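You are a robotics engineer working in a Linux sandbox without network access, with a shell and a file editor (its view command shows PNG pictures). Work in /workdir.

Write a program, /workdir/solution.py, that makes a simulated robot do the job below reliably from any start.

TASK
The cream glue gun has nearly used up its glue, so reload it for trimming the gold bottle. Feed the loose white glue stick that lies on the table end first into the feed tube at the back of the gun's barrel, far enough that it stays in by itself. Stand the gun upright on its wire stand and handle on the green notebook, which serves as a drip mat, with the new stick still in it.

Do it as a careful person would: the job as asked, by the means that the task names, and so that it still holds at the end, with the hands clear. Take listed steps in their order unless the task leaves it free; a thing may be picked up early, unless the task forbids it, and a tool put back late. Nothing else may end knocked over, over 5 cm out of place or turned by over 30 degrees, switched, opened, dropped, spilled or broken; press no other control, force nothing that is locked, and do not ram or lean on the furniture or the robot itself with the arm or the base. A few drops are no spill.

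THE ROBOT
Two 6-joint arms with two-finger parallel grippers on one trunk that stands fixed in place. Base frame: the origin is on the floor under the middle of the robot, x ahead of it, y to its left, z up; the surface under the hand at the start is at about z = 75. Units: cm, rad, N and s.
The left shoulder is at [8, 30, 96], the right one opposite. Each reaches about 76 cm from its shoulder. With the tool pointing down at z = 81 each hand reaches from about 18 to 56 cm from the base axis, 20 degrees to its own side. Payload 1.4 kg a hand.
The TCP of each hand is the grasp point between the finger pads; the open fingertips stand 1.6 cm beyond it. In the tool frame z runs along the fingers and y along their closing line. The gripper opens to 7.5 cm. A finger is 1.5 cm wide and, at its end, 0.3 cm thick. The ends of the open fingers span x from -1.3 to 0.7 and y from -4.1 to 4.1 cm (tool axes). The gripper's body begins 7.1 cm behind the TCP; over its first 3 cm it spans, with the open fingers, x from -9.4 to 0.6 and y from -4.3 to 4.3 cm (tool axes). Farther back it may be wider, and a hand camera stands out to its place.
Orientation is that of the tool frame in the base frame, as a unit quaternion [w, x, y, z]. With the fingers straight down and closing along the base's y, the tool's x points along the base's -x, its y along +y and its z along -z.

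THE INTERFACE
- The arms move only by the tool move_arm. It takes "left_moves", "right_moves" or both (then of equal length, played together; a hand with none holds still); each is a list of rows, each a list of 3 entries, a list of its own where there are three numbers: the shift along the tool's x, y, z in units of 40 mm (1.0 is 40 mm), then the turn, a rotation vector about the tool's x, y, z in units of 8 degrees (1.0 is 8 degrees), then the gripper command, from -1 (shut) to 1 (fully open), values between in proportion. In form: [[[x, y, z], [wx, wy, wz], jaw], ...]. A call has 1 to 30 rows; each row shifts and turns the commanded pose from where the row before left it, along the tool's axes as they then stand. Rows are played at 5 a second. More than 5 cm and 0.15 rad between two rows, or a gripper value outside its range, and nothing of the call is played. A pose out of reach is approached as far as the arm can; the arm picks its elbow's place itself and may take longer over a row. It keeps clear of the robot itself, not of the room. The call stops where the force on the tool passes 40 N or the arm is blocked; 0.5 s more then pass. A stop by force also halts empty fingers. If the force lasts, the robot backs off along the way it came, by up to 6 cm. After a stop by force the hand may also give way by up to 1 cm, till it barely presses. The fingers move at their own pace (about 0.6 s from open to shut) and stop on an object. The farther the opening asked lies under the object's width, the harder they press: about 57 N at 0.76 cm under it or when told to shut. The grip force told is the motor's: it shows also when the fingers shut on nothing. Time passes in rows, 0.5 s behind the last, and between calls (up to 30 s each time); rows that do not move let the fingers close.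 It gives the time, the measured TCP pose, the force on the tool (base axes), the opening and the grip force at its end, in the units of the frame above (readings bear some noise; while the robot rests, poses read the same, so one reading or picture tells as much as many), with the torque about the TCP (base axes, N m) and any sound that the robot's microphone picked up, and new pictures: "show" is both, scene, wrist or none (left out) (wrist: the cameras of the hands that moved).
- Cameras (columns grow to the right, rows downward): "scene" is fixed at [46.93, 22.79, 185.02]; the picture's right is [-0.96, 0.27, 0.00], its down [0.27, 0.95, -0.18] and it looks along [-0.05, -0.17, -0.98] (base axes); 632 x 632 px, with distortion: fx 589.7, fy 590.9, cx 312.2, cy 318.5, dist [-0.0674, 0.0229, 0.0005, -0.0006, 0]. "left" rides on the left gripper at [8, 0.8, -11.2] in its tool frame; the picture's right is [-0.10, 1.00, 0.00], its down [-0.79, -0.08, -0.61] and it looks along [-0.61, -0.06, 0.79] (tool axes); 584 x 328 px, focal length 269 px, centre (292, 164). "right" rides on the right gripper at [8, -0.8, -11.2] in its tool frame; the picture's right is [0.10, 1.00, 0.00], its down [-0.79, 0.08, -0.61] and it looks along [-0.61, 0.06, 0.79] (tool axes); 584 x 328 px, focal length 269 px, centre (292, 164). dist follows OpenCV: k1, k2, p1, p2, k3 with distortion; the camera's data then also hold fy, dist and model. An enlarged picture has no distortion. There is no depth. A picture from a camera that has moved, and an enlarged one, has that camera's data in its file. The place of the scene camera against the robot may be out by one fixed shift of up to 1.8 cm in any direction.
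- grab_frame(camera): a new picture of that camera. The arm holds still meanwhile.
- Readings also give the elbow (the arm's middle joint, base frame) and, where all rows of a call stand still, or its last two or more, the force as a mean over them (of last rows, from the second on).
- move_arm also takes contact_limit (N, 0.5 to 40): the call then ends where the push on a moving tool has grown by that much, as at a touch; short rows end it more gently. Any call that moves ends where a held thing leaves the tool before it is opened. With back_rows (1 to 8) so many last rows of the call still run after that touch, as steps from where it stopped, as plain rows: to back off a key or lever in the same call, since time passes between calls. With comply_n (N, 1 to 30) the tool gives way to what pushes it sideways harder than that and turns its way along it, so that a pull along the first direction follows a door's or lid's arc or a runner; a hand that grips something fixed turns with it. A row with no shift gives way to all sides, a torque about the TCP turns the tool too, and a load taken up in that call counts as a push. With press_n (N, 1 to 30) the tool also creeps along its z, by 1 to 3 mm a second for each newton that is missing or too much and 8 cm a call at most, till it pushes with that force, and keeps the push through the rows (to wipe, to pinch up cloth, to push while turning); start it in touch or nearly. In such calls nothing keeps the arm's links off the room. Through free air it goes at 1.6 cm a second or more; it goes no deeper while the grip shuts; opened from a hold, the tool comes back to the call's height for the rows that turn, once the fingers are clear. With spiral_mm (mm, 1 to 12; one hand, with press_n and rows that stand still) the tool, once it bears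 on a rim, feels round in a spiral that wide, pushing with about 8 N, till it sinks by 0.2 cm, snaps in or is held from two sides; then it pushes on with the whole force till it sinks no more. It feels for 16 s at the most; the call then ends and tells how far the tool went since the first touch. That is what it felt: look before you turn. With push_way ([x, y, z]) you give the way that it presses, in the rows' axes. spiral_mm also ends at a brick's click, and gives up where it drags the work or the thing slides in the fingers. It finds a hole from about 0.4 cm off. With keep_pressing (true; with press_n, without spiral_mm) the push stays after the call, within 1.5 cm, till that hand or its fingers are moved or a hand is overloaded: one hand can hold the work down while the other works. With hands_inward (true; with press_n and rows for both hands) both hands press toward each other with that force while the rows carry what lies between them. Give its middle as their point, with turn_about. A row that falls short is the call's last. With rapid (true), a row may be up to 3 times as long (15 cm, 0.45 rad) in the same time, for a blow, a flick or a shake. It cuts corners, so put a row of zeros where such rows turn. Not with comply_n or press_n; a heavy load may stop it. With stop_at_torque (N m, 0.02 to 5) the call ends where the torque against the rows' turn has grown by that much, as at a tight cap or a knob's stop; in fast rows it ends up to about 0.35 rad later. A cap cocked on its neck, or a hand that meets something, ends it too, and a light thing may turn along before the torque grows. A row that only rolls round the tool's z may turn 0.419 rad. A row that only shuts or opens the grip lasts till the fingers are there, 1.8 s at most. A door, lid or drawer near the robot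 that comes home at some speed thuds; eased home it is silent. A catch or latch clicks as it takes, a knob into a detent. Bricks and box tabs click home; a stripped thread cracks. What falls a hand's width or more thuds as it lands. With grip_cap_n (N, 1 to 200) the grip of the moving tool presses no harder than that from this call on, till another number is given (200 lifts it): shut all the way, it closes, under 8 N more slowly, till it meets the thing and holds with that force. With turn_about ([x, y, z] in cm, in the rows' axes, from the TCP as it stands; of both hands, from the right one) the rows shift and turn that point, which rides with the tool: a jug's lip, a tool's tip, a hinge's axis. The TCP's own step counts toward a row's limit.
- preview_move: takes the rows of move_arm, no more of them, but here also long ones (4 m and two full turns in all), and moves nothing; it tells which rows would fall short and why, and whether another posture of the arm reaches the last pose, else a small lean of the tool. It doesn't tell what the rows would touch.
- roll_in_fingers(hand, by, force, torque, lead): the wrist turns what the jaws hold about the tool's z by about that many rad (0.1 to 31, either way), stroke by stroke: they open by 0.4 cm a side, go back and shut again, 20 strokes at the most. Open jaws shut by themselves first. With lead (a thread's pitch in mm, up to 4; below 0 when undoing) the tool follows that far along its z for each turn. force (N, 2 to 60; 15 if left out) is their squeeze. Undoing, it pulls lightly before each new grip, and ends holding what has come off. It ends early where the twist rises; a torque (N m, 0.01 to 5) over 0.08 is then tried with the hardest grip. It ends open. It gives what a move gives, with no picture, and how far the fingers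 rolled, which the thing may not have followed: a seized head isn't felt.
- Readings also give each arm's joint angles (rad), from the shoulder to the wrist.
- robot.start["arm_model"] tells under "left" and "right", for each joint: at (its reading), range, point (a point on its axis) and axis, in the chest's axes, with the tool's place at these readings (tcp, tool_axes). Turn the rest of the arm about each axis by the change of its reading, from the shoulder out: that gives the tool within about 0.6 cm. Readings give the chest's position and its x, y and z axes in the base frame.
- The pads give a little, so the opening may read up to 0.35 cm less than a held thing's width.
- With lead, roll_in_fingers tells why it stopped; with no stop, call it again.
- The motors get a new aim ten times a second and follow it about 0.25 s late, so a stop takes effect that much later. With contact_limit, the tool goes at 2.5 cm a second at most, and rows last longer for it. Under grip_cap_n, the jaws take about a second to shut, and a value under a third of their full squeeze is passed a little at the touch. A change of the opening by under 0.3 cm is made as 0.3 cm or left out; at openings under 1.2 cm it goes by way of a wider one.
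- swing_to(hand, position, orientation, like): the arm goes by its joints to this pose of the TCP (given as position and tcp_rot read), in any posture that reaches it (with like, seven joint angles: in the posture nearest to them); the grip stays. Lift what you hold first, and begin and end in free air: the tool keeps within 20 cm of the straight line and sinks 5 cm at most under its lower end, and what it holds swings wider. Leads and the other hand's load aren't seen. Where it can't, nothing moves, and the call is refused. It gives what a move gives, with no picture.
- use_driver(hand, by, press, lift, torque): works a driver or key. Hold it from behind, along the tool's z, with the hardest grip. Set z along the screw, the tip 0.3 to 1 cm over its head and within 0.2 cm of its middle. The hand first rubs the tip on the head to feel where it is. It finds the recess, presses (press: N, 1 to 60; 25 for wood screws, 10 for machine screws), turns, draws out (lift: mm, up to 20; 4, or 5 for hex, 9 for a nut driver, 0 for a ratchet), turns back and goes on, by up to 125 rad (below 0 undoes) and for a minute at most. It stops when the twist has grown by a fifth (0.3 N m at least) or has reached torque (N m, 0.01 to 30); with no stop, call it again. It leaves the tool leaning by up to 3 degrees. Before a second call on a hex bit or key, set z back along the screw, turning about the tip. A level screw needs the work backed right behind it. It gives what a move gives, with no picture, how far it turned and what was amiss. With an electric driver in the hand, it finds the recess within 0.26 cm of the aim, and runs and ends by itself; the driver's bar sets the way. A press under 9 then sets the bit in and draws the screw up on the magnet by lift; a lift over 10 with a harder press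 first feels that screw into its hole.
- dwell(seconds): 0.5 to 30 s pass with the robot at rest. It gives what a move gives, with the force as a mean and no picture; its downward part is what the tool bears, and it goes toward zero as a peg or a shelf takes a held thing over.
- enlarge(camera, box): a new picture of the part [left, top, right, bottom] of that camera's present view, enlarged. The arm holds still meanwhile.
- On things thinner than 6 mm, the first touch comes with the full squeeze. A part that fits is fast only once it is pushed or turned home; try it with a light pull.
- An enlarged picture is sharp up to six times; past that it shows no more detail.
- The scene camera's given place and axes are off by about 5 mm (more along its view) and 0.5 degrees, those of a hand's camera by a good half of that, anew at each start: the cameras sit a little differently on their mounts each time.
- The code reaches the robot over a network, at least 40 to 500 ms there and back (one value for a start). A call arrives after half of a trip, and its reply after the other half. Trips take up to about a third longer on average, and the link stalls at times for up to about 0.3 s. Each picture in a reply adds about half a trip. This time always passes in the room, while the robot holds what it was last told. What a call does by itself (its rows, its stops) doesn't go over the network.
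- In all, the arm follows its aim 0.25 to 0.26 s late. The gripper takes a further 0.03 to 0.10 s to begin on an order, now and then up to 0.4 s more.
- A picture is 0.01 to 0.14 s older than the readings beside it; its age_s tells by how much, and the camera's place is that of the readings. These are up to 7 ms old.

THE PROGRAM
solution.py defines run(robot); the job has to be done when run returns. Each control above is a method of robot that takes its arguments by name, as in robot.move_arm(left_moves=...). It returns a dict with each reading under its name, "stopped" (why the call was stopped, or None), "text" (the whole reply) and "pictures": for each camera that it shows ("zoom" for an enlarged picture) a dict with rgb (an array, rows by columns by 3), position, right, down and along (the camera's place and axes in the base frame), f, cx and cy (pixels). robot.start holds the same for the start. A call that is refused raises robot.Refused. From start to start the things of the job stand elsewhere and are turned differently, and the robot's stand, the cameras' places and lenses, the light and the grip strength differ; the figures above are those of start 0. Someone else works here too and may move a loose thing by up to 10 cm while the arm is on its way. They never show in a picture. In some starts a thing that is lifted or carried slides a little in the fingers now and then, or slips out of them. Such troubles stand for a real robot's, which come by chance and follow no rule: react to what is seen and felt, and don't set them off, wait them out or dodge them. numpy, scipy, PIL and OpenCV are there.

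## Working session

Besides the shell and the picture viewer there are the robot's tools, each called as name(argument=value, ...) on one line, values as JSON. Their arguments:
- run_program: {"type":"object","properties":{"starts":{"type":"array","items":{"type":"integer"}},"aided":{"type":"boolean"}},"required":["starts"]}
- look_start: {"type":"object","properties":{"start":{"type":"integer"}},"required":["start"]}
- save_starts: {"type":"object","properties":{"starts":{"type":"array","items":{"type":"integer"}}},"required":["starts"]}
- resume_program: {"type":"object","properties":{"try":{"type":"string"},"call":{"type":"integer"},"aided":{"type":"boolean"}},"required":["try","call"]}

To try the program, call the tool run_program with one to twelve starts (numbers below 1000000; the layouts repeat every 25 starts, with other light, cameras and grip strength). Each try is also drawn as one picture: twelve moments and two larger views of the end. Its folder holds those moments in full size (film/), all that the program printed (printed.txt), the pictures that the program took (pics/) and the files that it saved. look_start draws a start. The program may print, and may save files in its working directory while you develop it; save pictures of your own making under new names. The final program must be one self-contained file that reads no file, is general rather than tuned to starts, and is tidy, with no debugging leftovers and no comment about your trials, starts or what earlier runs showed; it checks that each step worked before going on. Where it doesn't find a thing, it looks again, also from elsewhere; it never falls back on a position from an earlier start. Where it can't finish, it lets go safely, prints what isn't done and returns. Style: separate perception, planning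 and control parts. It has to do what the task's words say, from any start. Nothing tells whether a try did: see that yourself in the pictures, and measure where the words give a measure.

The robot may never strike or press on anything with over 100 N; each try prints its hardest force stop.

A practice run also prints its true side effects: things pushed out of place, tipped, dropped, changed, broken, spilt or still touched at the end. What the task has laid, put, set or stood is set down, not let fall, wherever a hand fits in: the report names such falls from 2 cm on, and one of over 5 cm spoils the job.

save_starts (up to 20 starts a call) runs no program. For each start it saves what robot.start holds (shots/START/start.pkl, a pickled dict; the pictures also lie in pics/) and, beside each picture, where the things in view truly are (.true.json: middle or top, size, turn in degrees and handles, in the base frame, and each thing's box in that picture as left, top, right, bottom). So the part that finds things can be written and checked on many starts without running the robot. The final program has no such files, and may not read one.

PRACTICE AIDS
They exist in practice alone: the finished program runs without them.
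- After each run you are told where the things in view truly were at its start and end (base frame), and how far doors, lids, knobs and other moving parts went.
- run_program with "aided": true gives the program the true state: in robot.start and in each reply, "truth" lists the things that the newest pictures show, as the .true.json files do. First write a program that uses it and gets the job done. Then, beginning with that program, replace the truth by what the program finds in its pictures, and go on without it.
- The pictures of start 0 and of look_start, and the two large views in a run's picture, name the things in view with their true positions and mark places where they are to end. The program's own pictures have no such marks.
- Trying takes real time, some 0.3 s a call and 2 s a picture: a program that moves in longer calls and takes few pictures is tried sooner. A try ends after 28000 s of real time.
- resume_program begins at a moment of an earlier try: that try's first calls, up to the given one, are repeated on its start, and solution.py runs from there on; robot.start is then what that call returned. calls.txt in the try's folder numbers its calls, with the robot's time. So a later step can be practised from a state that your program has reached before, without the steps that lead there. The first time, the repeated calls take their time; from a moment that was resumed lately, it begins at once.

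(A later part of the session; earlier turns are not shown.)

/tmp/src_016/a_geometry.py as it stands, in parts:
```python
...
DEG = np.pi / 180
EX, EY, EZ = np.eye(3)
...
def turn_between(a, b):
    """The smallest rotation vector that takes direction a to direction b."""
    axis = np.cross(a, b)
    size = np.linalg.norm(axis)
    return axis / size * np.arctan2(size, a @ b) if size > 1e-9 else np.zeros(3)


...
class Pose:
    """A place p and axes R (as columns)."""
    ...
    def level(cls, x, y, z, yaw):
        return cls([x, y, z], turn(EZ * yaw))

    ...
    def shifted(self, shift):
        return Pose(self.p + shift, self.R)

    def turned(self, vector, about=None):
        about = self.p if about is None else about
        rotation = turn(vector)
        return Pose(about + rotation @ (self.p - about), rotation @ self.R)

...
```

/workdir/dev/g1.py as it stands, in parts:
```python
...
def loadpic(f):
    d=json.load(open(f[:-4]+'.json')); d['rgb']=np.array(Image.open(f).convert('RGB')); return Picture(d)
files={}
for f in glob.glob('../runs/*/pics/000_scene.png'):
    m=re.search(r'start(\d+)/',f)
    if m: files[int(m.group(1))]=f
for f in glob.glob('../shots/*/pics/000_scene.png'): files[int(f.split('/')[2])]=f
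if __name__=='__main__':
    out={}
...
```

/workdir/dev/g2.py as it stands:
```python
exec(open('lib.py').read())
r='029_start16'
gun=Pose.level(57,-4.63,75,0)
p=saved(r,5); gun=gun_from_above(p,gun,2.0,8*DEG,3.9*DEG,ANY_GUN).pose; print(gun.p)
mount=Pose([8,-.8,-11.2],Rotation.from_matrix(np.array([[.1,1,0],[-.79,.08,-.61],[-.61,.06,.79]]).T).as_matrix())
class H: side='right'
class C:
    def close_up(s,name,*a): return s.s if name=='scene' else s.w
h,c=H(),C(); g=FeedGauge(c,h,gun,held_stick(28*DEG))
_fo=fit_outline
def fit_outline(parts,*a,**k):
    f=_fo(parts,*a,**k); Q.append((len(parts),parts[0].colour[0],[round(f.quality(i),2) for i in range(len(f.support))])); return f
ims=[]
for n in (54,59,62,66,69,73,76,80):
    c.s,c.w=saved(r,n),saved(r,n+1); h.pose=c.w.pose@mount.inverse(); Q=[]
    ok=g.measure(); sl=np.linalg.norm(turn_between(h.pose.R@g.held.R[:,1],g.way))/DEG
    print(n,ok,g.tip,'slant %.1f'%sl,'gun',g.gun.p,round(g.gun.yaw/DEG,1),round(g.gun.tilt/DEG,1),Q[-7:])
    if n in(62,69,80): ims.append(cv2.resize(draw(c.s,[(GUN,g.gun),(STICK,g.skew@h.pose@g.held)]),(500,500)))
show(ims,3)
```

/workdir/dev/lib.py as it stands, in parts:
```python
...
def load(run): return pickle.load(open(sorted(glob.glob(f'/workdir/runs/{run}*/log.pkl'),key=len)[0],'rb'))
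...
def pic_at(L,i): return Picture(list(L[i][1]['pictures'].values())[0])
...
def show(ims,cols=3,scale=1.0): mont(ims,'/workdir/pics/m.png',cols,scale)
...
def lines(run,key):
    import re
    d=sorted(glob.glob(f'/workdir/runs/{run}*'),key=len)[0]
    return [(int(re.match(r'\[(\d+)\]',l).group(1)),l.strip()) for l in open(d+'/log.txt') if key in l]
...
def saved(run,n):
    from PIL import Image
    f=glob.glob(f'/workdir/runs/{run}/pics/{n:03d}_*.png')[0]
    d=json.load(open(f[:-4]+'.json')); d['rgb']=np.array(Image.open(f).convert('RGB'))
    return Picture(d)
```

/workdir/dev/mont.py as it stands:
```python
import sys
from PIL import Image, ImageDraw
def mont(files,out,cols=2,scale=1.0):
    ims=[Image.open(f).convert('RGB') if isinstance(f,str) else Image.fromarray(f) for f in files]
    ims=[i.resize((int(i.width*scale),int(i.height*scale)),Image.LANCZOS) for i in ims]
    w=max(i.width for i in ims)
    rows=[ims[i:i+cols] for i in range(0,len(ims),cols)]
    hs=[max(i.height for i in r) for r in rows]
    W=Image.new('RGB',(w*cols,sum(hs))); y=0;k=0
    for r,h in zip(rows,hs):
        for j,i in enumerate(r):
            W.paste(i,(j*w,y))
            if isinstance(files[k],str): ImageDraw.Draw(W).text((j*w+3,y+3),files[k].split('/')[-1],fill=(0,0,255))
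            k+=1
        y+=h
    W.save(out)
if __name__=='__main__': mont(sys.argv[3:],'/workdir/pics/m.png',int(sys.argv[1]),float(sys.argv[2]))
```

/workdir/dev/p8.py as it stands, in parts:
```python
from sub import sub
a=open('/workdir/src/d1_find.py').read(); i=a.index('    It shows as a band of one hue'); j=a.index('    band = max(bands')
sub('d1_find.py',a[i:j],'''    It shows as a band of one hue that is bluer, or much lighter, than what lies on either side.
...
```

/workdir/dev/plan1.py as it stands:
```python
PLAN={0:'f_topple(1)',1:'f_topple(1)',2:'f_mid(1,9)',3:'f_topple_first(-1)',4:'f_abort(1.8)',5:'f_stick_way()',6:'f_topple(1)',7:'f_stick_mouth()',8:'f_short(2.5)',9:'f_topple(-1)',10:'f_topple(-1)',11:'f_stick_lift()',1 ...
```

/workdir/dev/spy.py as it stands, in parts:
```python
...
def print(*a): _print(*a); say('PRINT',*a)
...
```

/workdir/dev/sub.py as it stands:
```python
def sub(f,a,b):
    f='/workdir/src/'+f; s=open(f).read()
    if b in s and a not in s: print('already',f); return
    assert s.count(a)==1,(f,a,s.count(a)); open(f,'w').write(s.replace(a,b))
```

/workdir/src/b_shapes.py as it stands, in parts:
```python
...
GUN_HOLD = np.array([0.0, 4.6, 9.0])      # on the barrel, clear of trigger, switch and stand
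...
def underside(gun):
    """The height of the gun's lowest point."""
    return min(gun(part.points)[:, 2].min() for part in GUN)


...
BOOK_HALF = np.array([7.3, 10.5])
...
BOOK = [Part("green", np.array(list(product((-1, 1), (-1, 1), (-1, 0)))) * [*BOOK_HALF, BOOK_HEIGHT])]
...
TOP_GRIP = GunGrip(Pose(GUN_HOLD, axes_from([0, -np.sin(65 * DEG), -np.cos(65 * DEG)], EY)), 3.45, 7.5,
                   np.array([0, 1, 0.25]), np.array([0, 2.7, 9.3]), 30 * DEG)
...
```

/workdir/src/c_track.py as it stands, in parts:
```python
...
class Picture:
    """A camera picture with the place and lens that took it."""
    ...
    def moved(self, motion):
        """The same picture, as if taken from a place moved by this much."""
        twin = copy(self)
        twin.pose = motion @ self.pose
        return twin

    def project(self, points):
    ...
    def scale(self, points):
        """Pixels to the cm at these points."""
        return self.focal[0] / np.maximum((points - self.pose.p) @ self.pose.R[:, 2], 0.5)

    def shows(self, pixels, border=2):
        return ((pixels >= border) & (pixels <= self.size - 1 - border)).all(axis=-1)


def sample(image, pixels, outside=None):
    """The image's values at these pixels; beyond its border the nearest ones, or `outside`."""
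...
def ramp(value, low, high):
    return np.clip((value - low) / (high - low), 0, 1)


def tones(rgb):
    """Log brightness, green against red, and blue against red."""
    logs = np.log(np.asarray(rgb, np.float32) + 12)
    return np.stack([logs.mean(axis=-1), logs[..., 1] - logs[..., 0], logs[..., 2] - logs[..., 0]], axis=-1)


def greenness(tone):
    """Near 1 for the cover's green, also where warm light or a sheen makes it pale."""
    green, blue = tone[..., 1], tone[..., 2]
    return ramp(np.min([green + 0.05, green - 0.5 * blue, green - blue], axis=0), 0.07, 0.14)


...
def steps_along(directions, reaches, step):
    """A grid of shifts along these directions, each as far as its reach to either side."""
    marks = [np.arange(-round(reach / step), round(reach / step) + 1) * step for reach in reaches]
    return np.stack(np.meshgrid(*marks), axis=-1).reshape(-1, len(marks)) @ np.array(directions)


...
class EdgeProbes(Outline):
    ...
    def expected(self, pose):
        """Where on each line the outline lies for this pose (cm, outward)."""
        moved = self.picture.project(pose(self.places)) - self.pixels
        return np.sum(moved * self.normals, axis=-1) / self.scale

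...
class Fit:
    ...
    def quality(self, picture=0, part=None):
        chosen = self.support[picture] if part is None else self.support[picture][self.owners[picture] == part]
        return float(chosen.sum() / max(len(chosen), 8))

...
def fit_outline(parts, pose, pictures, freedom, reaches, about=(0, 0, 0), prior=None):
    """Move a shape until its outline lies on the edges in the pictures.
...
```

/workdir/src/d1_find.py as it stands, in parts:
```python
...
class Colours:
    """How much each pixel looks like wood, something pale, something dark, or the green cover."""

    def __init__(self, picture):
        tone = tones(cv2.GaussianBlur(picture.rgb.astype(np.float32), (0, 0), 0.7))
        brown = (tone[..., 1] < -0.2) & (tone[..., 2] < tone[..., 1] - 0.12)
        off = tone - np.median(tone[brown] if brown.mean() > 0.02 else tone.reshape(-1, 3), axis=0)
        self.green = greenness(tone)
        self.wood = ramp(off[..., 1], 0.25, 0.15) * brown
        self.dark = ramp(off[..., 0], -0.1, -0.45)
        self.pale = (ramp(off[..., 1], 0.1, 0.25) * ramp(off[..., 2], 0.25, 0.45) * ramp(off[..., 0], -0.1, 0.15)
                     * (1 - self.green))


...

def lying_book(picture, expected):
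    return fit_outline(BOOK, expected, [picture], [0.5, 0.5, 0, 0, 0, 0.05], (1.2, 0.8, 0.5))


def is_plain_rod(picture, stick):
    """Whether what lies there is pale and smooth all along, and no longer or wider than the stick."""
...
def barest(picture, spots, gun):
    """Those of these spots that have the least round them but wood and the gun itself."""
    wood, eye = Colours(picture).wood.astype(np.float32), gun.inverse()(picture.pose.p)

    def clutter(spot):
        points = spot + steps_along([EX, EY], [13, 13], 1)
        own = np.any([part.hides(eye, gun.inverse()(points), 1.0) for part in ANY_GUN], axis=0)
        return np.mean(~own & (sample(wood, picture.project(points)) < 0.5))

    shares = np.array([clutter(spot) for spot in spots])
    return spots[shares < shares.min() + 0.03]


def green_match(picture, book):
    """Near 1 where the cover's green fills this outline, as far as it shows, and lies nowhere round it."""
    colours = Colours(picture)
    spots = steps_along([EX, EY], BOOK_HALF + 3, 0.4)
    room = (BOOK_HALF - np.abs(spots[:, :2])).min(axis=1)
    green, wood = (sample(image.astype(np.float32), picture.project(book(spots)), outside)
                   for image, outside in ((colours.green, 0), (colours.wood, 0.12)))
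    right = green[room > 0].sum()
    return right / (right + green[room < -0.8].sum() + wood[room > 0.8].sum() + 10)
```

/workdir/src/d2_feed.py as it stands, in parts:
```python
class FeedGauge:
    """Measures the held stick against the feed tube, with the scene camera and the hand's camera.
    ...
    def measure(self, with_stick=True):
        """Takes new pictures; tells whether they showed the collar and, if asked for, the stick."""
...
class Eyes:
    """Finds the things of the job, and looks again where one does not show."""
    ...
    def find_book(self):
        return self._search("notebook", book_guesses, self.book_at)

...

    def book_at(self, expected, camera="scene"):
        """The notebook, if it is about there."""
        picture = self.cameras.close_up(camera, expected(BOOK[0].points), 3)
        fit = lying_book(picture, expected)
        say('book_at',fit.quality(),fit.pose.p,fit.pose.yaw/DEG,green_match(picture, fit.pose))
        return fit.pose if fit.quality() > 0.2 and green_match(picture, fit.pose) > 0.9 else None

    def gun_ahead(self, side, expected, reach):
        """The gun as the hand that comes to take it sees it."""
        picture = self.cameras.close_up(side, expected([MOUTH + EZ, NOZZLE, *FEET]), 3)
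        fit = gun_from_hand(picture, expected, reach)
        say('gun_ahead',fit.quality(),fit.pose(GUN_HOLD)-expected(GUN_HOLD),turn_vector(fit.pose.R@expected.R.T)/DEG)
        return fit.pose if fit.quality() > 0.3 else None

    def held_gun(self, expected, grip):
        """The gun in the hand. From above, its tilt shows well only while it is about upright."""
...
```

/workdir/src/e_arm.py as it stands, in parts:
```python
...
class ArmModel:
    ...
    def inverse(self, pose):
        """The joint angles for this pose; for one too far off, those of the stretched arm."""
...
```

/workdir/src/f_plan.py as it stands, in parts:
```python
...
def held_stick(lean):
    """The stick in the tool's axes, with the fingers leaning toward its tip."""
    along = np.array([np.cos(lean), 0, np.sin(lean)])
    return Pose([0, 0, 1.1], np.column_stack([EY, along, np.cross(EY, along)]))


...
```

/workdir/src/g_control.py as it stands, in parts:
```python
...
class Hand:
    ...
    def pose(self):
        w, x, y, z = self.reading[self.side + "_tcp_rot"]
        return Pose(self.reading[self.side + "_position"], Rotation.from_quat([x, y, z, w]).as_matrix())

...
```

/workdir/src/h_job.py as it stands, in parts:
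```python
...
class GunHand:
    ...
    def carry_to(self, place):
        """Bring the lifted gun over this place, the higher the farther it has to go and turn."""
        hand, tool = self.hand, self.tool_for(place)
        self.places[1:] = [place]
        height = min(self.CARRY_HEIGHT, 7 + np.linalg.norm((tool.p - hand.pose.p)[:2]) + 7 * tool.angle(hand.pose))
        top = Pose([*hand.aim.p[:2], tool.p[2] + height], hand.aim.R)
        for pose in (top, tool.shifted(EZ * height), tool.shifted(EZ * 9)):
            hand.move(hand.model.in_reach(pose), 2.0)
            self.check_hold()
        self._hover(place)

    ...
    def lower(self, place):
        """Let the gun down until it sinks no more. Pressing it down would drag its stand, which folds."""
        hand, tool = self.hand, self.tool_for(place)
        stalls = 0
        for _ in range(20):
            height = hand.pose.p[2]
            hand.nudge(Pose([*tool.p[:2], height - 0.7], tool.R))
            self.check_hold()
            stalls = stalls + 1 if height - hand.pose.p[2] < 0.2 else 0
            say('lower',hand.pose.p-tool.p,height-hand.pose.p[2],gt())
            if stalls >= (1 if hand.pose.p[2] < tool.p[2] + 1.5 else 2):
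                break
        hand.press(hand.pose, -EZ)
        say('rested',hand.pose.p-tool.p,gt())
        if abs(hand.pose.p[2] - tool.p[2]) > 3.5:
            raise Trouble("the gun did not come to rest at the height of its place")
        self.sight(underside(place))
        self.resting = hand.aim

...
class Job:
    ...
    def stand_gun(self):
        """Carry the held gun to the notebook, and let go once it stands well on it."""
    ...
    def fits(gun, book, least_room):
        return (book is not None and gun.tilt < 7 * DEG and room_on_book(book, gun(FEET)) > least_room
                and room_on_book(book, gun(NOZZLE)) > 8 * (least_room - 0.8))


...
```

run_program(starts=[16,24,253,264], aided=true)

```text
start 16: the program ran to its end; ended at 121 s after 113 calls; force stops 0; side effects: none; picture: runs/033_start16/film.png
truly, at the start (base frame, cm): glue stick middle [50.0, -22.0, 75.5], turned 0.0 degrees; glue gun feed tube top [57.0, -1.2, 84.9], turned 0.0 degrees; glue gun middle [57.0, -2.3, 81.4], turned -90.0 degrees; notebook middle [51.1, 33.8, 75.6], turned -165.0 degrees; wooden gift tag middle [64.5, -34.0, 75.1], turned -78.0 degrees; heat switch middle [55.3, -4.5, 82.0], slid to 0.0 (shut 0.0, open 0.6); glue gun trigger middle [57.0, -3.4, 79.4], slid to -0.0 (shut 0.0, open 1.4); wire stand middle [57.0, 4.2, 76.0], turned to -0.0 degrees (shut 0.0, open 62.0); box lid middle [67.5, -46.0, 80.2], turned -84.0 degrees; red satin ribbon middle [70.0, -21.6, 75.2], its own corners [[58.4, -20.2, 75.0], [58.7, -23.9, 75.0], [81.4, -22.5, 75.7], [81.4, -19.2, 75.1]], 100% lying open; gift box middle [67.5, -46.0, 77.6], turned -84.0 degrees; silver rhinestone strip middle [70.2, 13.0, 75.1], its own corners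 [[59.6, 16.7, 75.1], [59.2, 15.2, 75.1], [81.1, 10.1, 75.1], [81.5, 11.6, 75.1]], 100% lying open; gold rhinestone strip middle [71.4, -15.9, 75.1], its own corners [[60.1, -16.8, 75.1], [60.3, -18.2, 75.1], [82.9, -15.7, 75.1], [82.7, -14.2, 75.1]], 100% lying open; gold rosette middle [77.5, -26.0, 75.4], turned -80.0 degrees; glue stick cup middle [66.5, -58.5, 78.0], turned -90.0 degrees
truly, at the end (base frame, cm): glue stick middle [54.2, 30.9, 88.9], turned 125.0 degrees; glue gun feed tube top [51.0, 34.0, 86.2], turned 43.0 degrees; glue gun middle [51.8, 33.2, 82.7], turned -47.0 degrees; notebook middle [51.1, 33.8, 75.6], turned -165.0 degrees; wire stand middle [47.4, 38.0, 77.3], turned to -0.0 degrees (shut 0.0, open 62.0); heat switch middle [52.0, 30.5, 83.3], slid to 0.0 (shut 0.0, open 0.6); glue gun trigger middle [52.6, 32.4, 80.7], slid to -0.0 (shut 0.0, open 1.4); box lid middle [67.5, -46.0, 80.2], turned -84.0 degrees; wooden gift tag middle [64.5, -34.0, 75.1], turned -78.0 degrees; gift box middle [67.5, -46.0, 77.6], turned -84.0 degrees
truly, parts that move: heat switch slides from 0 (shut) to 6 (open) mm: 0 at the start, 0 to 0 on the way, 0 at the end; glue gun trigger slides from 0 (shut) to 14 (open) mm: -0 at the start, -0 to -0 on the way, -0 at the end; wire stand turns from 0 (shut) to 62 (open) degrees: -0 at the start, -0 to 0.2 on the way, -0 at the end; dial turns from 0 (shut) to 355 (open) degrees: 0 at the start, 0 to 0 on the way, 0 at the end
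Done: the stick is 3.4 cm deep in the gun, which stands on the notebook.

start 24: the program ran to its end; ended at 131 s after 114 calls; force stops 0; side effects: none; picture: runs/033_start24/film.png
truly, at the start (base frame, cm): glue stick middle [55.0, -27.0, 75.5], turned 0.0 degrees; glue gun feed tube top [62.0, -6.2, 84.9], turned 0.0 degrees; glue gun middle [62.0, -7.3, 81.4], turned -90.0 degrees; notebook middle [67.3, 37.7, 75.6], turned 95.0 degrees; glue gun trigger middle [62.0, -8.4, 79.4], slid to -0.0 (shut 0.0, open 1.4); wooden gift tag middle [69.5, -39.0, 75.1], turned -78.0 degrees; red satin ribbon middle [75.0, -26.6, 75.2], its own corners [[63.4, -25.2, 75.0], [63.7, -28.9, 75.0], [86.4, -27.5, 75.7], [86.4, -24.2, 75.1]], 100% lying open; wire stand middle [62.0, -0.8, 76.0], turned to -0.0 degrees (shut 0.0, open 62.0); box lid middle [72.5, -51.0, 80.2], turned -84.0 degrees; gold rhinestone strip middle [76.4, -20.9, 75.1], its own corners [[65.1, -21.8, 75.1], [65.3, -23.2, 75.1], [87.9, -20.7, 75.1], [87.7, -19.2, 75.1]], 100% lying open; gift box middle [72.5, -51.0, 77.6], turned -84.0 degrees; silver rhinestone strip middle [75.2, 8.0, 75.1], its own corners [[64.6, 11.7, 75.1], [64.2, 10.2, 75.1], [86.1, 5.1, 75.1], [86.5, 6.6, 75.1]], 100% lying open; gold rosette middle [82.5, -31.0, 75.4], turned -80.0 degrees
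truly, at the end (base frame, cm): glue stick middle [71.2, 36.2, 88.8], turned 119.0 degrees; glue gun feed tube top [67.2, 38.0, 86.2], turned 67.0 degrees; glue gun middle [68.2, 37.6, 82.7], turned -23.0 degrees; notebook middle [67.3, 37.7, 75.6], turned 95.0 degrees; wire stand middle [62.3, 40.1, 77.3], turned to -0.0 degrees (shut 0.0, open 62.0); heat switch middle [69.6, 35.2, 83.3], slid to 0.0 (shut 0.0, open 0.6); glue gun trigger middle [69.3, 37.2, 80.7], slid to -0.0 (shut 0.0, open 1.4)
truly, parts that move: glue gun trigger slides from 0 (shut) to 14 (open) mm: -0 at the start, -0 to -0 on the way, -0 at the end; wire stand turns from 0 (shut) to 62 (open) degrees: -0 at the start, -0 to 0.7 on the way, -0 at the end; heat switch slides from 0 (shut) to 6 (open) mm: 0 at the start, 0 to 0 on the way, 0 at the end; dial turns from 0 (shut) to 355 (open) degrees: 0 at the start, 0 to 0 on the way, 0 at the end
Done: the stick is 4.2 cm deep in the gun, which stands on the notebook.

start 253: the program ran to its end; ended at 475 s after 413 calls; force stops 0; side effects: none; picture: runs/033_start253/film.png
truly, at the start (base frame, cm): glue stick middle [45.0, -27.0, 75.5], turned 0.0 degrees; glue gun feed tube top [52.0, -6.2, 84.9], turned 0.0 degrees; glue gun middle [52.0, -7.3, 81.4], turned -90.0 degrees; notebook middle [47.3, 25.0, 75.6], turned -122.0 degrees; heat switch middle [50.3, -9.5, 82.0], slid to 0.0 (shut 0.0, open 0.6); wooden gift tag middle [59.5, -39.0, 75.1], turned -78.0 degrees; glue gun trigger middle [52.0, -8.4, 79.4], slid to -0.0 (shut 0.0, open 1.4); red satin ribbon middle [65.0, -26.6, 75.2], its own corners [[53.4, -25.2, 75.0], [53.7, -28.9, 75.0], [76.4, -27.5, 75.7], [76.4, -24.2, 75.1]],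 100% lying open; gold rhinestone strip middle [66.4, -20.9, 75.1], its own corners [[55.1, -21.8, 75.1], [55.3, -23.2, 75.1], [77.9, -20.7, 75.1], [77.7, -19.2, 75.1]], 100% lying open; box lid middle [62.5, -51.0, 80.2], turned -84.0 degrees; gift box middle [62.5, -51.0, 77.6], turned -84.0 degrees; wire stand middle [52.0, -0.8, 76.0], turned to -0.0 degrees (shut 0.0, open 62.0); gold rosette middle [72.5, -31.0, 75.4], turned -80.0 degrees; silver rhinestone strip middle [65.2, 8.0, 75.1], its own corners [[54.6, 11.7, 75.1], [54.2, 10.2, 75.1], [76.1, 5.1, 75.1], [76.5, 6.6, 75.1]], 100% lying open; silver rosette middle [75.0, -35.5, 75.4], turned -60.0 degrees; paint dish middle [72.0, 52.0, 76.7], turned -90.0 degrees
truly, at the end (base frame, cm): glue stick middle [51.2, -10.6, 87.5], turned 39.0 degrees; glue gun feed tube top [51.7, -6.3, 84.9], turned -6.0 degrees; glue gun middle [51.6, -7.4, 81.4], turned -96.0 degrees; notebook middle [47.3, 25.0, 75.6], turned -122.0 degrees; box lid middle [62.5, -51.0, 80.2], turned -84.0 degrees; wooden gift tag middle [59.5, -39.0, 75.1], turned -78.0 degrees; gift box middle [62.5, -51.0, 77.6], turned -84.0 degrees
truly, parts that move: heat switch slides from 0 (shut) to 6 (open) mm: 0 at the start, 0 to 0 on the way, 0 at the end; glue gun trigger slides from 0 (shut) to 14 (open) mm: -0 at the start, -0 to -0 on the way, -0 at the end; wire stand turns from 0 (shut) to 62 (open) degrees: -0 at the start, -0 to 0.2 on the way, 0 at the end
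Trouble: the notebook is nowhere to be seen.
Trouble: the notebook is nowhere to be seen.
Trouble: the notebook is nowhere to be seen.
Trouble: the notebook is nowhere to be seen.
Trouble: the notebook is nowhere to be seen.
Trouble: the notebook is nowhere to be seen.
Trouble: the notebook is nowhere to be seen.
Trouble: the notebook is nowhere to be seen.
Not done: the gun was not seen to stand on the notebook.

start 264: the program ran to its end; ended at 283 s after 282 calls; force stops 0; side effects: none; picture: runs/033_start264/film.png
truly, at the start (base frame, cm): glue stick middle [55.0, -27.0, 75.5], turned 0.0 degrees; glue gun feed tube top [62.0, -6.2, 84.9], turned 0.0 degrees; glue gun middle [62.0, -7.3, 81.4], turned -90.0 degrees; notebook middle [71.3, 35.8, 75.7], turned -82.0 degrees; glue gun trigger middle [62.0, -8.4, 79.4], slid to -0.0 (shut 0.0, open 1.4); wooden gift tag middle [69.5, -39.0, 75.1], turned -78.0 degrees; red satin ribbon middle [75.0, -26.6, 75.2], its own corners [[63.4, -25.2, 75.0], [63.7, -28.9, 75.0], [86.4, -27.5, 75.7], [86.4, -24.2, 75.1]], 100% lying open; wire stand middle [62.0, -0.8, 76.0], turned to -0.0 degrees (shut 0.0, open 62.0); box lid middle [72.5, -51.0, 80.2], turned -84.0 degrees; gold rhinestone strip middle [76.4, -20.9, 75.1], its own corners [[65.1, -21.8, 75.1], [65.3, -23.2, 75.1], [87.9, -20.7, 75.1], [87.7, -19.2, 75.1]], 100% lying open; gift box middle [72.5, -51.0, 77.6], turned -84.0 degrees; silver rhinestone strip middle [75.2, 8.0, 75.1], its own corners [[64.6, 11.7, 75.1], [64.2, 10.2, 75.1], [86.1, 5.1, 75.1], [86.5, 6.6, 75.1]], 100% lying open; gold rosette middle [82.5, -31.0, 75.4], turned -80.0 degrees
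truly, at the end (base frame, cm): glue stick middle [75.9, 34.0, 88.8], turned 162.0 degrees; glue gun feed tube top [71.8, 35.6, 86.2], turned 69.0 degrees; glue gun middle [72.8, 35.2, 82.7], turned -21.0 degrees; notebook middle [71.3, 35.8, 75.7], turned -82.0 degrees; wire stand middle [66.8, 37.5, 77.3], turned to -0.0 degrees (shut 0.0, open 62.0)
truly, parts that move: glue gun trigger slides from 0 (shut) to 14 (open) mm: -0 at the start, -0 to -0 on the way, -0 at the end; wire stand turns from 0 (shut) to 62 (open) degrees: -0 at the start, -0 to 0.6 on the way, -0 at the end; heat switch slides from 0 (shut) to 6 (open) mm: 0 at the start, 0 to 0 on the way, 0 at the end; dial turns from 0 (shut) to 355 (open) degrees: 0 at the start, 0 to 0 on the way, 0 at the end
Trouble: the gun does not come to stand squarely on the notebook.
Trouble: the gun does not come to stand squarely on the notebook.
Done: the stick is 3.9 cm deep in the gun, which stands on the notebook.
```

```bash
cd /workdir/dev; export OMP_NUM_THREADS=1 OPENBLAS_NUM_THREADS=1; grep book_at ../runs/033_start253/log.txt | head -9; grep -E "book_at|final|rested|held" ../runs/033_start264/log.txt | cut -c1-130 | head -24; grep -E "tip|dab" ../runs/033_start16/log.txt | cut -c1-80 | head; python3 - <<'E'
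exec(open('lib.py').read())
ims=[]
for r,ks in(('033_start253',(0,6)),('033_start264',(2,))):
    L=load(r); ls=lines(r,'book_at')
    for k in ks:
        i=ls[k][0]
        while not L[i][1].get('pictures'): i-=1
        p=pic_at(L,i); c=Colours(p); ims+=[p.rgb,(np.dstack([c.wood,c.green,0*c.green])*255).astype(np.uint8)]
show([cv2.resize(i,(400,400)) for i in ims[::2]+ims[1::2]],3)
E
```

```text
[80] book_at 0.3 [48.04 25.52 76.3 ] 57.52 0.89
[83] book_at 0.3 [48.04 25.52 76.3 ] 57.52 0.89
[86] book_at 0.3 [48.04 25.52 76.3 ] 57.53 0.87
[89] book_at 0.0 [73.5 -3.5 76.3] 152.0 0.0
[92] book_at 0.17 [56.51 37.99 76.3 ] 56.08 0.01
[95] book_at 0.0 [82.  -8.  76.3] 152.0 0.0
[108] book_at 0.92 [48.02 25.54 76.3 ] 57.51 0.99
[128] book_at 0.3 [48.04 25.53 76.3 ] 57.5 0.87
[131] book_at 0.3 [48.04 25.53 76.3 ] 57.49 0.88
[21] held_gun 0.64 [62.23 -7.48 81.4 ] -0.04 0.63 [ 0.63 -0.02] ([62.0, -7.3, 81.4], 0.0, 0) ev 71.13
[24] held_gun 0.69 [62.51 -7.86 81.39] 14.93 7.93 [-7.87  0.71] ([62.3, -7.7, 81.6], 14.0, 8) ev 103.24
[26] held_gun 0.68 [61.83 -7.98 81.44] 13.99 0.46 [-0.01  0.46] ([61.6, -7.9, 81.4], 14.0, 1) ev 72.81
[80] held_gun 0.63 [61.73 -7.94 81.47] 14.1 1.06 [0.96 0.44] ([61.5, -7.9, 81.4], 14.0, 0) ev 61.6
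[85] book_at 0.86 [70.98 35.53 76.3 ] 98.77 0.99
[90] held_gun 0.6 [69.97 34.11 89.49] 71.31 4.34 [-2.77  3.33] ([70.2, 34.2, 89.7], 71.0, 4) ev 85.47
[93] held_gun 0.62 [71.73 35.   86.16] 70.6 0.14 [-0.01 -0.14] ([72.0, 35.1, 86.2], 70.0, 0) ev 85.35
[94] book_at 0.54 [71.03 35.56 76.3 ] 98.77 0.83
[96] book_at 0.54 [71.03 35.56 76.3 ] 98.78 0.83
[99] book_at 0.54 [71.03 35.55 76.3 ] 98.77 0.83
[102] book_at 0.54 [71.03 35.55 76.3 ] 98.77 0.84
[105] book_at 0.43 [72.57 32.54 76.3 ] 95.85 0.9
[108] book_at 0.77 [74.14 36.42 76.3 ] 95.89 0.9
[112] held_gun 0.62 [73.78 35.94 89.48] 68.42 4.44 [-2.38  3.74] ([74.1, 36.0, 89.6], 68.0, 5) ev 93.3
[114] held_gun 0.65 [74.92 36.13 86.27] 68.04 0.21 [0.09 0.19] ([75.2, 36.2, 86.3], 67.0, 0) ev 97.79
[115] book_at 0.29 [74.04 36.02 76.3 ] 98.85 0.78
[117] book_at 0.66 [71.01 35.55 76.3 ] 98.75 0.96
[121] held_gun 0.6 [70.67 35.74 88.63] 71.11 4.55 [-1.97  4.1 ] ([71.0, 35.8, 88.8], 70.0, 5) ev 84.83
[124] held_gun 0.62 [71.85 35.3  86.28] 70.81 0.28 [ 0.26 -0.12] ([72.1, 35.4, 86.4], 70.0, 0) ev 84.11
[125] book_at 0.53 [71.03 35.56 76.3 ] 98.77 0.84
[127] book_at 0.54 [71.03 35.55 76.3 ] 98.78 0.84
[130] book_at 0.54 [71.03 35.56 76.3 ] 98.76 0.85
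[133] book_at 0.55 [71.03 35.56 76.3 ] 98.77 0.84
[136] book_at 0.42 [72.42 32.48 76.3 ] 95.93 0.9
[47] tip [-5.04 -1.38  1.36] [ 4.46 -0.33  3.67] [0.85 0.01 0.53]
[51] tip [-0.15 -1.94 -0.39] 0.23
[54] tip [ 0.01 -0.65 -0.09] 0.21
[55] dab [-0.04 -0.02 -0.11]
[56] dab [ 0.01 -0.    0.01]
```

View /workdir/pics/m.png

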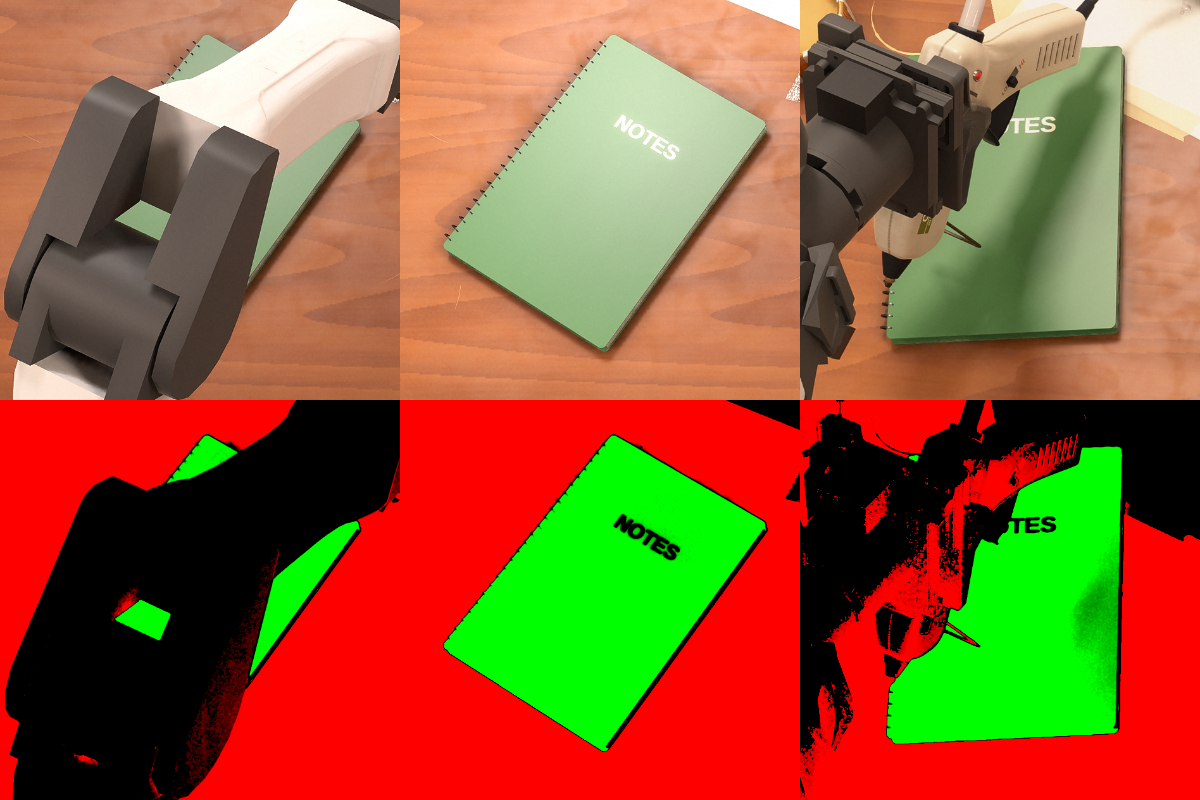

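```bash
cd /workdir/dev; export OMP_NUM_THREADS=1 OPENBLAS_NUM_THREADS=1
cat > g6.py <<'E'
exec(open('lib.py').read()); import re,os
say=lambda *a:None
data=[]
if not os.path.exists('books.pkl'):
    for d in sorted(glob.glob('../runs/033_*')+glob.glob('../runs/028_*')+glob.glob('../runs/021_*')+glob.glob('../runs/020_*')):
        r=d.split('/')[-1]
        if not os.path.exists(d+'/log.pkl'): continue
        L=load(r); ls=lines(r,'book_at')
        if not ls: continue
        v=[float(x) for x in re.findall(r'-?\d+\.?\d*',ls[-1][1].split('book_at')[1])]
        book=Pose.level(v[1],v[2],76.3,v[4]*DEG)
        for i,l in ls[:5]:
            while not L[i][1].get('pictures'): i-=1
            p=pic_at(L,i)
            if p.pose.p[2]>150: data.append((r,i,list(L[i][1]['pictures'].values())[0],book.p,book.yaw))
    pickle.dump(data,open('books.pkl','wb'))
data=pickle.load(open('books.pkl','rb')); print(len(data))
spots=steps_along([EX,EY],BOOK_HALF+3,.4); room=(BOOK_HALF-np.abs(spots[:,:2])).min(axis=1)
rows=[]
for r,i,pd,bp,by in data:
    p=Picture(pd); b=Pose.level(*bp,by)
    tone=tones(cv2.GaussianBlur(p.rgb.astype(np.float32),(0,0),0.7)); brown=(tone[...,1]<-.2)&(tone[...,2]<tone[...,1]-.12)
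    off=tone-np.median(tone[brown],axis=0); G=greenness(tone).astype(np.float32)
    row=[]
    for hi,lo in((.25,.15),(.12,.06),(.08,.02)):
        W=(ramp(off[...,1],hi,lo)*brown).astype(np.float32)
        def m(b):
            g,w=(sample(x,p.project(b(spots)),0) for x in(G,W)); return .16*g[room>0].sum(),.16*(g[room<-.8].sum()+w[room>.8].sum())
        right,wrong=m(b); moved=[m(b.shifted(k*np.array([np.cos(a),np.sin(a),0])))[1] for k in(2.5,) for a in np.arange(8)*np.pi/4]
        row+=[wrong,min(moved)]
    rows.append((r,i,right,*row))
rows.sort(key=lambda x:-x[5])
for x in rows[:8]+sorted(rows,key=lambda x:x[6])[:8]: print(x[0],x[1],np.round(x[2:],1))
E
python3 g6.py
cat > g7.py <<'E'
src=open('g2.py').read().split("h,c=H()")[0].replace("r='029_start16'","r='029_start16'\nsay=lambda *a:None")
exec(src)
for n in (25,29,31):
    class CC:
        def close_up(s,*a): return saved(r,n)
    gun=Eyes(CC()).held_gun(gun.shifted(EZ*(75-underside(gun))),TOP_GRIP); print(n,gun.p,gun.yaw/DEG,gun.R[2]/DEG)
for lean in(28,20,12):
  for tw in([0,0,0],[3,0,0],[-3,0,0],[0,3,0],[0,-3,0]):
    h,c=H(),C(); g=FeedGauge(c,h,gun.turned(np.array(tw)*DEG,gun(GUN_HOLD)),held_stick(lean*DEG)); o=[]
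    for n in (54,59,62,66):
        c.s,c.w=saved(r,n),saved(r,n+1); h.pose=c.w.pose@mount.inverse(); o.append(int(g.measure()))
    print(lean,tw,o,g.tip,round(np.linalg.norm(turn_between(h.pose.R@g.held.R[:,1],g.way))/DEG,1))
E
python3 g7.py
```

```text
91
021_start53 248 [191.7   9.   44.9   1.8  32.    1.   26.9]
033_start264 96 [202.1  39.9  41.    1.1  19.4   0.6  16.9]
033_start264 94 [202.   40.3  41.2   1.1  19.6   0.5  17. ]
033_start264 99 [202.6  38.4  41.    1.   19.    0.5  16.8]
033_start264 102 [203.8  37.9  41.1   0.9  19.3   0.4  17. ]
021_start53 238 [203.5   4.8  37.5   0.6  28.9   0.3  25.6]
021_start56 142 [217.3   0.9  35.6   0.4  30.3   0.4  26.3]
033_start24 114 [215.    2.5  35.8   0.4  32.3   0.2  31.2]
033_start253 80 [0. 0. 0. 0. 0. 0. 0.]
033_start253 83 [0. 0. 0. 0. 0. 0. 0.]
033_start253 86 [0. 0. 0. 0. 0. 0. 0.]
021_start52 85 [144.8   0.   16.    0.   12.1   0.    6.6]
033_start24 94 [149.    4.4  22.7   0.2  15.8   0.2  10.3]
021_start59 123 [151.1   0.2  25.6   0.   16.4   0.    8.5]
028_start84 94 [144.1   0.3  28.2   0.   16.5   0.   11.9]
028_start84 103 [140.5   0.3  29.1   0.   16.9   0.   13.1]
[56.16 -4.57 75.  ]
25 [56.12 -4.53 74.98] 0.5174500142612061 [-0.48  0.18 57.29]
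29 [55.95 -4.48 74.99] 2.020847418969188 [-8.7   1.32 56.62]
31 [55.67 -4.61 74.97] 3.960111107202615 [-3.19  2.6  57.15]
28 [0, 0, 0] [1, 1, 1, 1] [ 0.08 -1.16 -0.3 ] 0.8
28 [3, 0, 0] [0, 0, 0, 0] [ 0.94 -0.95  1.12] 1.7
28 [-3, 0, 0] [1, 1, 1, 1] [ 0.07 -1.2  -0.3 ] 1.1
28 [0, 3, 0] [1, 1, 1, 1] [-0.06 -1.27 -0.25] 5.4
28 [0, -3, 0] [1, 0, 1, 0] [ 0.15 -1.12 -0.31] 3.6
20 [0, 0, 0] [0, 0, 0, 0] [-0.75 -1.38  0.38] 12.2
20 [3, 0, 0] [0, 0, 0, 0] [ 0.31 -0.98  1.42] 6.4
20 [-3, 0, 0] [0, 0, 0, 0] [-0.72 -0.92  0.64] 12.2
20 [0, 3, 0] [0, 0, 0, 0] [-0.79 -1.38  0.36] 11.7
20 [0, -3, 0] [1, 0, 1, 0] [ 0.15 -1.12 -0.31] 3.6
12 [0, 0, 0] [0, 0, 0, 0] [-1.36 -1.57  0.66] 20.2
12 [3, 0, 0] [0, 0, 0, 0] [-0.31 -1.11  1.72] 14.4
12 [-3, 0, 0] [0, 0, 0, 0] [-1.32 -1.12  0.92] 20.2
12 [0, 3, 0] [0, 0, 0, 0] [-1.41 -1.57  0.64] 19.7
12 [0, -3, 0] [0, 0, 0, 0] [-1.37 -1.58  0.66] 20.3
```

```bash
cd /workdir/dev; export OMP_NUM_THREADS=1 OPENBLAS_NUM_THREADS=1; python3 - <<'E'
import re
from sub import sub
sub('d1_find.py','''        self.wood = ramp(off[..., 1], 0.25, 0.15) * brown
''','''        self.brown = ramp(off[..., 1], 0.25, 0.15) * brown
        self.wood = ramp(off[..., 1], 0.12, 0.06) * brown
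''')
sub('d1_find.py','"""How much each pixel looks like wood, something pale, something dark, or the green cover."""','"""How much each pixel looks like the green cover, like wood, or like something brown, dark or pale."""')
sub('d1_find.py','wood, eye = Colours(picture).wood.astype','brown, eye = Colours(picture).brown.astype')
sub('d1_find.py','(sample(wood, picture.project(points)) < 0.5)','(sample(brown, picture.project(points)) < 0.5)')
sub('d1_find.py','''def lying_book(picture, expected):
    return fit_outline(BOOK, expected, [picture], [0.5, 0.5, 0, 0, 0, 0.05], (1.2, 0.8, 0.5))


''','')
f='/workdir/src/d1_find.py'; s=open(f).read(); i=s.index('def green_match')
s=s[:i]+'''def cover_evidence(picture, book):
    """The square cm that speak for the notebook's lying there, and those against: wood in it, green round it."""
    colours, step = Colours(picture), 0.4
    spots = steps_along([EX, EY], BOOK_HALF + 3, step)
    room = (BOOK_HALF - np.abs(spots[:, :2])).min(axis=1)
    green, wood = (sample(image.astype(np.float32), picture.project(book(spots)), outside=0) * step ** 2
                   for image in (colours.green, colours.wood))
    return green[room > 0].sum(), green[room < -0.8].sum() + wood[room > 0.8].sum()


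def lying_book(picture, expected):
    """The notebook, if it is about there and enough of it shows."""
    fit = fit_outline(BOOK, expected, [picture], [0.5, 0.5, 0, 0, 0, 0.05], (1.2, 0.8, 0.5))
    in_favour, against = cover_evidence(picture, fit.pose)
    in_view = picture.shows(picture.project(fit.pose(BOOK[0].points))).mean() >= 0.5
    return fit.pose if in_view and fit.quality() > 0.2 and in_favour > max(100, 12 * against) else None


'''
open(f,'w').write(s)
f='/workdir/src/d2_feed.py'; s=open(f).read(); i=s.index('    def book_at'); j=s.index('    def gun_ahead')
s=s[:i]+'''    def book_at(self, expected, camera):
        """The notebook, if it is about there."""
        return lying_book(self.cameras.close_up(camera, expected(BOOK[0].points), 3), expected)

    def follow_book(self, book):
        """The notebook, last seen there. The arm may hide it, so it is sought anew only if it shows to have moved."""
        picture = self.cameras.close_up("scene", book(BOOK[0].points), 3)
        _, against = cover_evidence(picture, book)
        say('book_at',_,against,book.p,book.yaw/DEG,lying_book(picture, book) is not None)
        return lying_book(picture, book) or (book if against < 6 else self.find_book())

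'''+s[j:]
open(f,'w').write(s)
E
grep -n "def work" -A28 ../src/h_job.py; grep -n "def stand_gun" -A32 ../src/h_job.py; grep -n "book" faults.py plan1.py ev.py | cut -c1-160
```

```text
431:    def work(self):
432-        """One round; tells whether it found nothing left to do."""
433-        eyes = self.eyes
434-        gun = (self.stood_at and eyes.gun_at(self.stood_at)) or eyes.find_gun()
435-        self.found_at, self.stood_at = self.found_at or gun, None
436-        if not stands(gun):
437-            self.right_gun(gun)
438-            return False
439-        self.depth = eyes.stick_depth(gun) if self.pushes else None
440-        if self.is_loaded:
441-            book = eyes.find_book()
442-            if room_on_book(book, gun(GUN_HOLD)) > 0 and gun.p[2] < book.p[2] - 0.5:
443-                gun = need(eyes.gun_at(gun.shifted(EZ * BOOK_HEIGHT)), "the glue gun is not where it was")
444-            say('final',room_on_book(book, gun(FEET)),room_on_book(book, gun(NOZZLE)))
445-            if room_on_book(book, gun(FEET)) > 0.3 and (room_on_book(book, gun(NOZZLE)) > 0 or self.placings >= 2):
446-                if gun.R[2, 1] < -3.5 * DEG:
447-                    raise Trouble("the gun's wire stand has folded")
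448-                return True
449-            self.holder.take(gun, TOP_GRIP)
450-        else:
451-            self.load(gun)
452-        self.stand_gun()
453-        return False
454-
455-    def right_gun(self, gun):
456-        """Stand the fallen gun up, or lay it where that can be done."""
457-        arm, other_arm = self.holder.hand.model, self.helper.hand.model
458-        taker, grip, place = plan_righting(arm, other_arm, gun, self.eyes.find_free_spots(gun, self.found_at))
459-        say('righting',taker is arm,grip.tool.p,grip.tool.R[:,2],place.p,place.yaw/DEG,place.tilt/DEG)
504:    def stand_gun(self):
505-        """Carry the held gun to the notebook, and let go once it stands well on it."""
506-        holder, eyes = self.holder, self.eyes
507-        book = eyes.find_book()
508-        stand = plan_stand(holder.hand.model, book, holder.gun.yaw)
509-        holder.lift()
510-        self.placings += 1
511-        for least_room in (0.8, 0.8, 0.5, 0.4):
512-            say('stand',stand.p,stand.yaw/DEG,room_on_book(book,stand(FEET)),room_on_book(book,stand(NOZZLE)))
513-            holder.carry_to(stand)
514-            if self.fits(stand, eyes.book_at(book), least_room):
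515-                holder.lower(stand)
516-                if self.fits(holder.gun, eyes.book_at(book), least_room):
517-                    holder.let_go()
518-                    self.stood_at = Pose.level(*holder.gun.p[:2], book.p[2], holder.gun.yaw)
519-                    return
520-            book = eyes.find_book()
521-            stand = plan_stand(holder.hand.model, book, holder.gun.yaw)
522-        raise Trouble("the gun does not come to stand squarely on the notebook")
523-
524-    @staticmethod
525-    def fits(gun, book, least_room):
526-        return (book is not None and gun.tilt < 7 * DEG and room_on_book(book, gun(FEET)) > least_room
527-                and room_on_book(book, gun(NOZZLE)) > 8 * (least_room - 0.8))
528-
529-
530-def run(robot):
531-    Job(robot).run()
faults.py:30:def f_book(*d):
faults.py:32:        once(Eyes,'find_book',lambda e,o:o(e).shifted([*d,0])); return old(s)
faults.py:45:    b=TRUTH['notebook']['centre']; k=int(np.argmin([np.hypot(b[0]-x,b[1]-y) for x,y in BOOKS]))
ev.py:13:        g,b,s,tb=(last[k] for k in('glue gun','notebook','glue stick','glue gun feed tube'))
ev.py:16:        book=Pose.level(*b['centre'],(b['yaw']+(90 if b['size'][0]>b['size'][1] else 0))*DEG)
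ev.py:17:        out+=f" depth {np.mean(ds) if ds[-1]>-100 else 99:.2f} tilt {g['tilt']} z {g['centre'][2]} feet {room_on_book(book,gun(FEET)):.1f} noz {room_on
```

```bash
cd /workdir/dev; export OMP_NUM_THREADS=1 OPENBLAS_NUM_THREADS=1; python3 - <<'E'
from sub import sub
sub('h_job.py','''        if self.is_loaded:
            book = eyes.find_book()
''','''        book = eyes.find_book()
        if self.is_loaded:
''')
sub('h_job.py','        self.stand_gun()\n','        self.stand_gun(book)\n')
sub('h_job.py','def stand_gun(self):','def stand_gun(self, book):')
sub('h_job.py','''        holder, eyes = self.holder, self.eyes
        book = eyes.find_book()
''','''        holder, eyes = self.holder, self.eyes
        book = eyes.follow_book(book)
''')
sub('h_job.py','''            if self.fits(stand, eyes.book_at(book), least_room):
                holder.lower(stand)
                if self.fits(holder.gun, eyes.book_at(book), least_room):
''','''            book = eyes.follow_book(book)
            if self.fits(stand, book, least_room):
                holder.lower(stand)
                book = eyes.follow_book(book)
                if self.fits(holder.gun, book, least_room):
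''')
sub('h_job.py','''                    return
            book = eyes.find_book()
''','''                    return
''')
sub('h_job.py','return (book is not None and gun.tilt','return (gun.tilt')
sub('h_job.py','''        self.places[1:] = [place]
        height = min''','''        height = min''')
sub('h_job.py','''        stalls = 0
''','''        self.places[1:] = [place]
        stalls = 0
''')
E
python3 final.py; cd ..; sh dev/mk.sh dev/none.py
cd dev; cat > g8.py <<'E'
exec(open('g1.py').read().split("if __name__")[0])
ran={int(re.search(r'start(\d+)',d).group(1)) for d in glob.glob('../runs/*start*')}
S={}
for s,f in files.items():
    row={}
    for cam in('scene','right','left'):
        p=loadpic(f.replace('scene',cam)); im=p.rgb.astype(np.float32); tone=tones(cv2.GaussianBlur(im,(0,0),0.7))
        brown=(tone[...,1]<-0.2)&(tone[...,2]<tone[...,1]-0.12)
        dark=(tone[...,0]<np.log(110))&~brown&(np.abs(tone[...,1]-0.5*tone[...,2])<0.08)
        if cam=='scene':
            t=sample(tone,p.project(np.array([45,0,75])+steps_along([EX,EY],[8,35],1))); w=np.median(t[(t[:,1]<-.2)&(t[:,2]<t[:,1]-.12)],0)
            row['height']=p.pose.p[2]; row['slant']=np.hypot(*(p.pose.p[:2]-[57,-5]))/(p.pose.p[2]-85); row['px']=p.scale(np.array([57,-5,85.]))
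        else: w=np.median(tone[brown],0)
        g=im.mean(2); hp=g-cv2.GaussianBlur(g,(0,0),1.0); g1=np.hypot(*np.gradient(g)); g2=np.hypot(*np.gradient(cv2.GaussianBlur(g,(0,0),1.5)))
        row.update({cam+' light':w[0],cam+' g':w[1],cam+' b':w[2],cam+' noise':np.median(np.abs(hp[brown])),cam+' sharp':np.percentile(g1,99.5)/np.percentile(g2,99.5)})
    S[s]=row
for k in S[0]:
    o=sorted(S,key=lambda s:S[s][k]); f=lambda s:'%d%s(%.2f)'%(s,'*' if s in ran else '',S[s][k])
    print(k,'low',*map(f,o[:3]),'high',*map(f,o[-3:]))
E
python3 g8.py
```

```text
undefined set()
1789 lines
height low 255(175.52) 253*(175.66) 8*(175.80) high 215(218.42) 18*(222.02) 292(223.17)
slant low 220(0.02) 34*(0.04) 16*(0.04) high 253*(0.56) 265(0.57) 255(0.60)
px low 217(5.15) 24*(5.22) 26*(5.24) high 272(7.62) 257(7.72) 80*(7.85)
scene light low 23*(4.21) 244(4.25) 105(4.29) high 255(4.73) 24*(4.73) 87*(4.77)
scene g low 136(-0.61) 32*(-0.58) 349(-0.56) high 223(-0.43) 126(-0.41) 52*(-0.39)
scene b low 136(-1.10) 32*(-1.07) 18*(-1.06) high 223(-0.77) 126(-0.75) 52*(-0.69)
scene noise low 296(0.71) 132(0.76) 77*(0.77) high 26*(1.64) 125(1.66) 24*(1.70)
scene sharp low 85*(1.76) 23*(1.79) 297(1.80) high 2*(2.43) 24*(2.44) 223(2.46)
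right light low 85*(4.79) 109(4.85) 75*(4.85) high 135(5.23) 126(5.24) 213(5.27)
right g low 23*(-0.49) 2*(-0.48) 75*(-0.48) high 126(-0.27) 135(-0.26) 213(-0.25)
right b low 75*(-0.97) 18*(-0.97) 23*(-0.95) high 136(-0.71) 126(-0.70) 213(-0.59)
right noise low 292(0.44) 55*(0.45) 82*(0.49) high 9*(1.57) 20*(1.61) 12*(1.61)
right sharp low 272(1.55) 105(1.56) 55*(1.58) high 19*(2.93) 135(2.98) 294(3.00)
left light low 289(4.82) 32*(4.82) 107(4.85) high 30*(5.16) 249(5.18) 299(5.22)
left g low 2*(-0.52) 75*(-0.50) 32*(-0.50) high 249(-0.33) 86*(-0.31) 299(-0.30)
left b low 75*(-1.00) 76*(-0.99) 263(-0.99) high 10*(-0.73) 399(-0.71) 86*(-0.64)
left noise low 111(0.55) 82*(0.55) 131(0.59) high 7*(1.59) 105(1.63) 218(1.73)
left sharp low 223(1.63) 293(1.69) 24*(1.69) high 218(2.96) 240(2.98) 17*(3.05)
```

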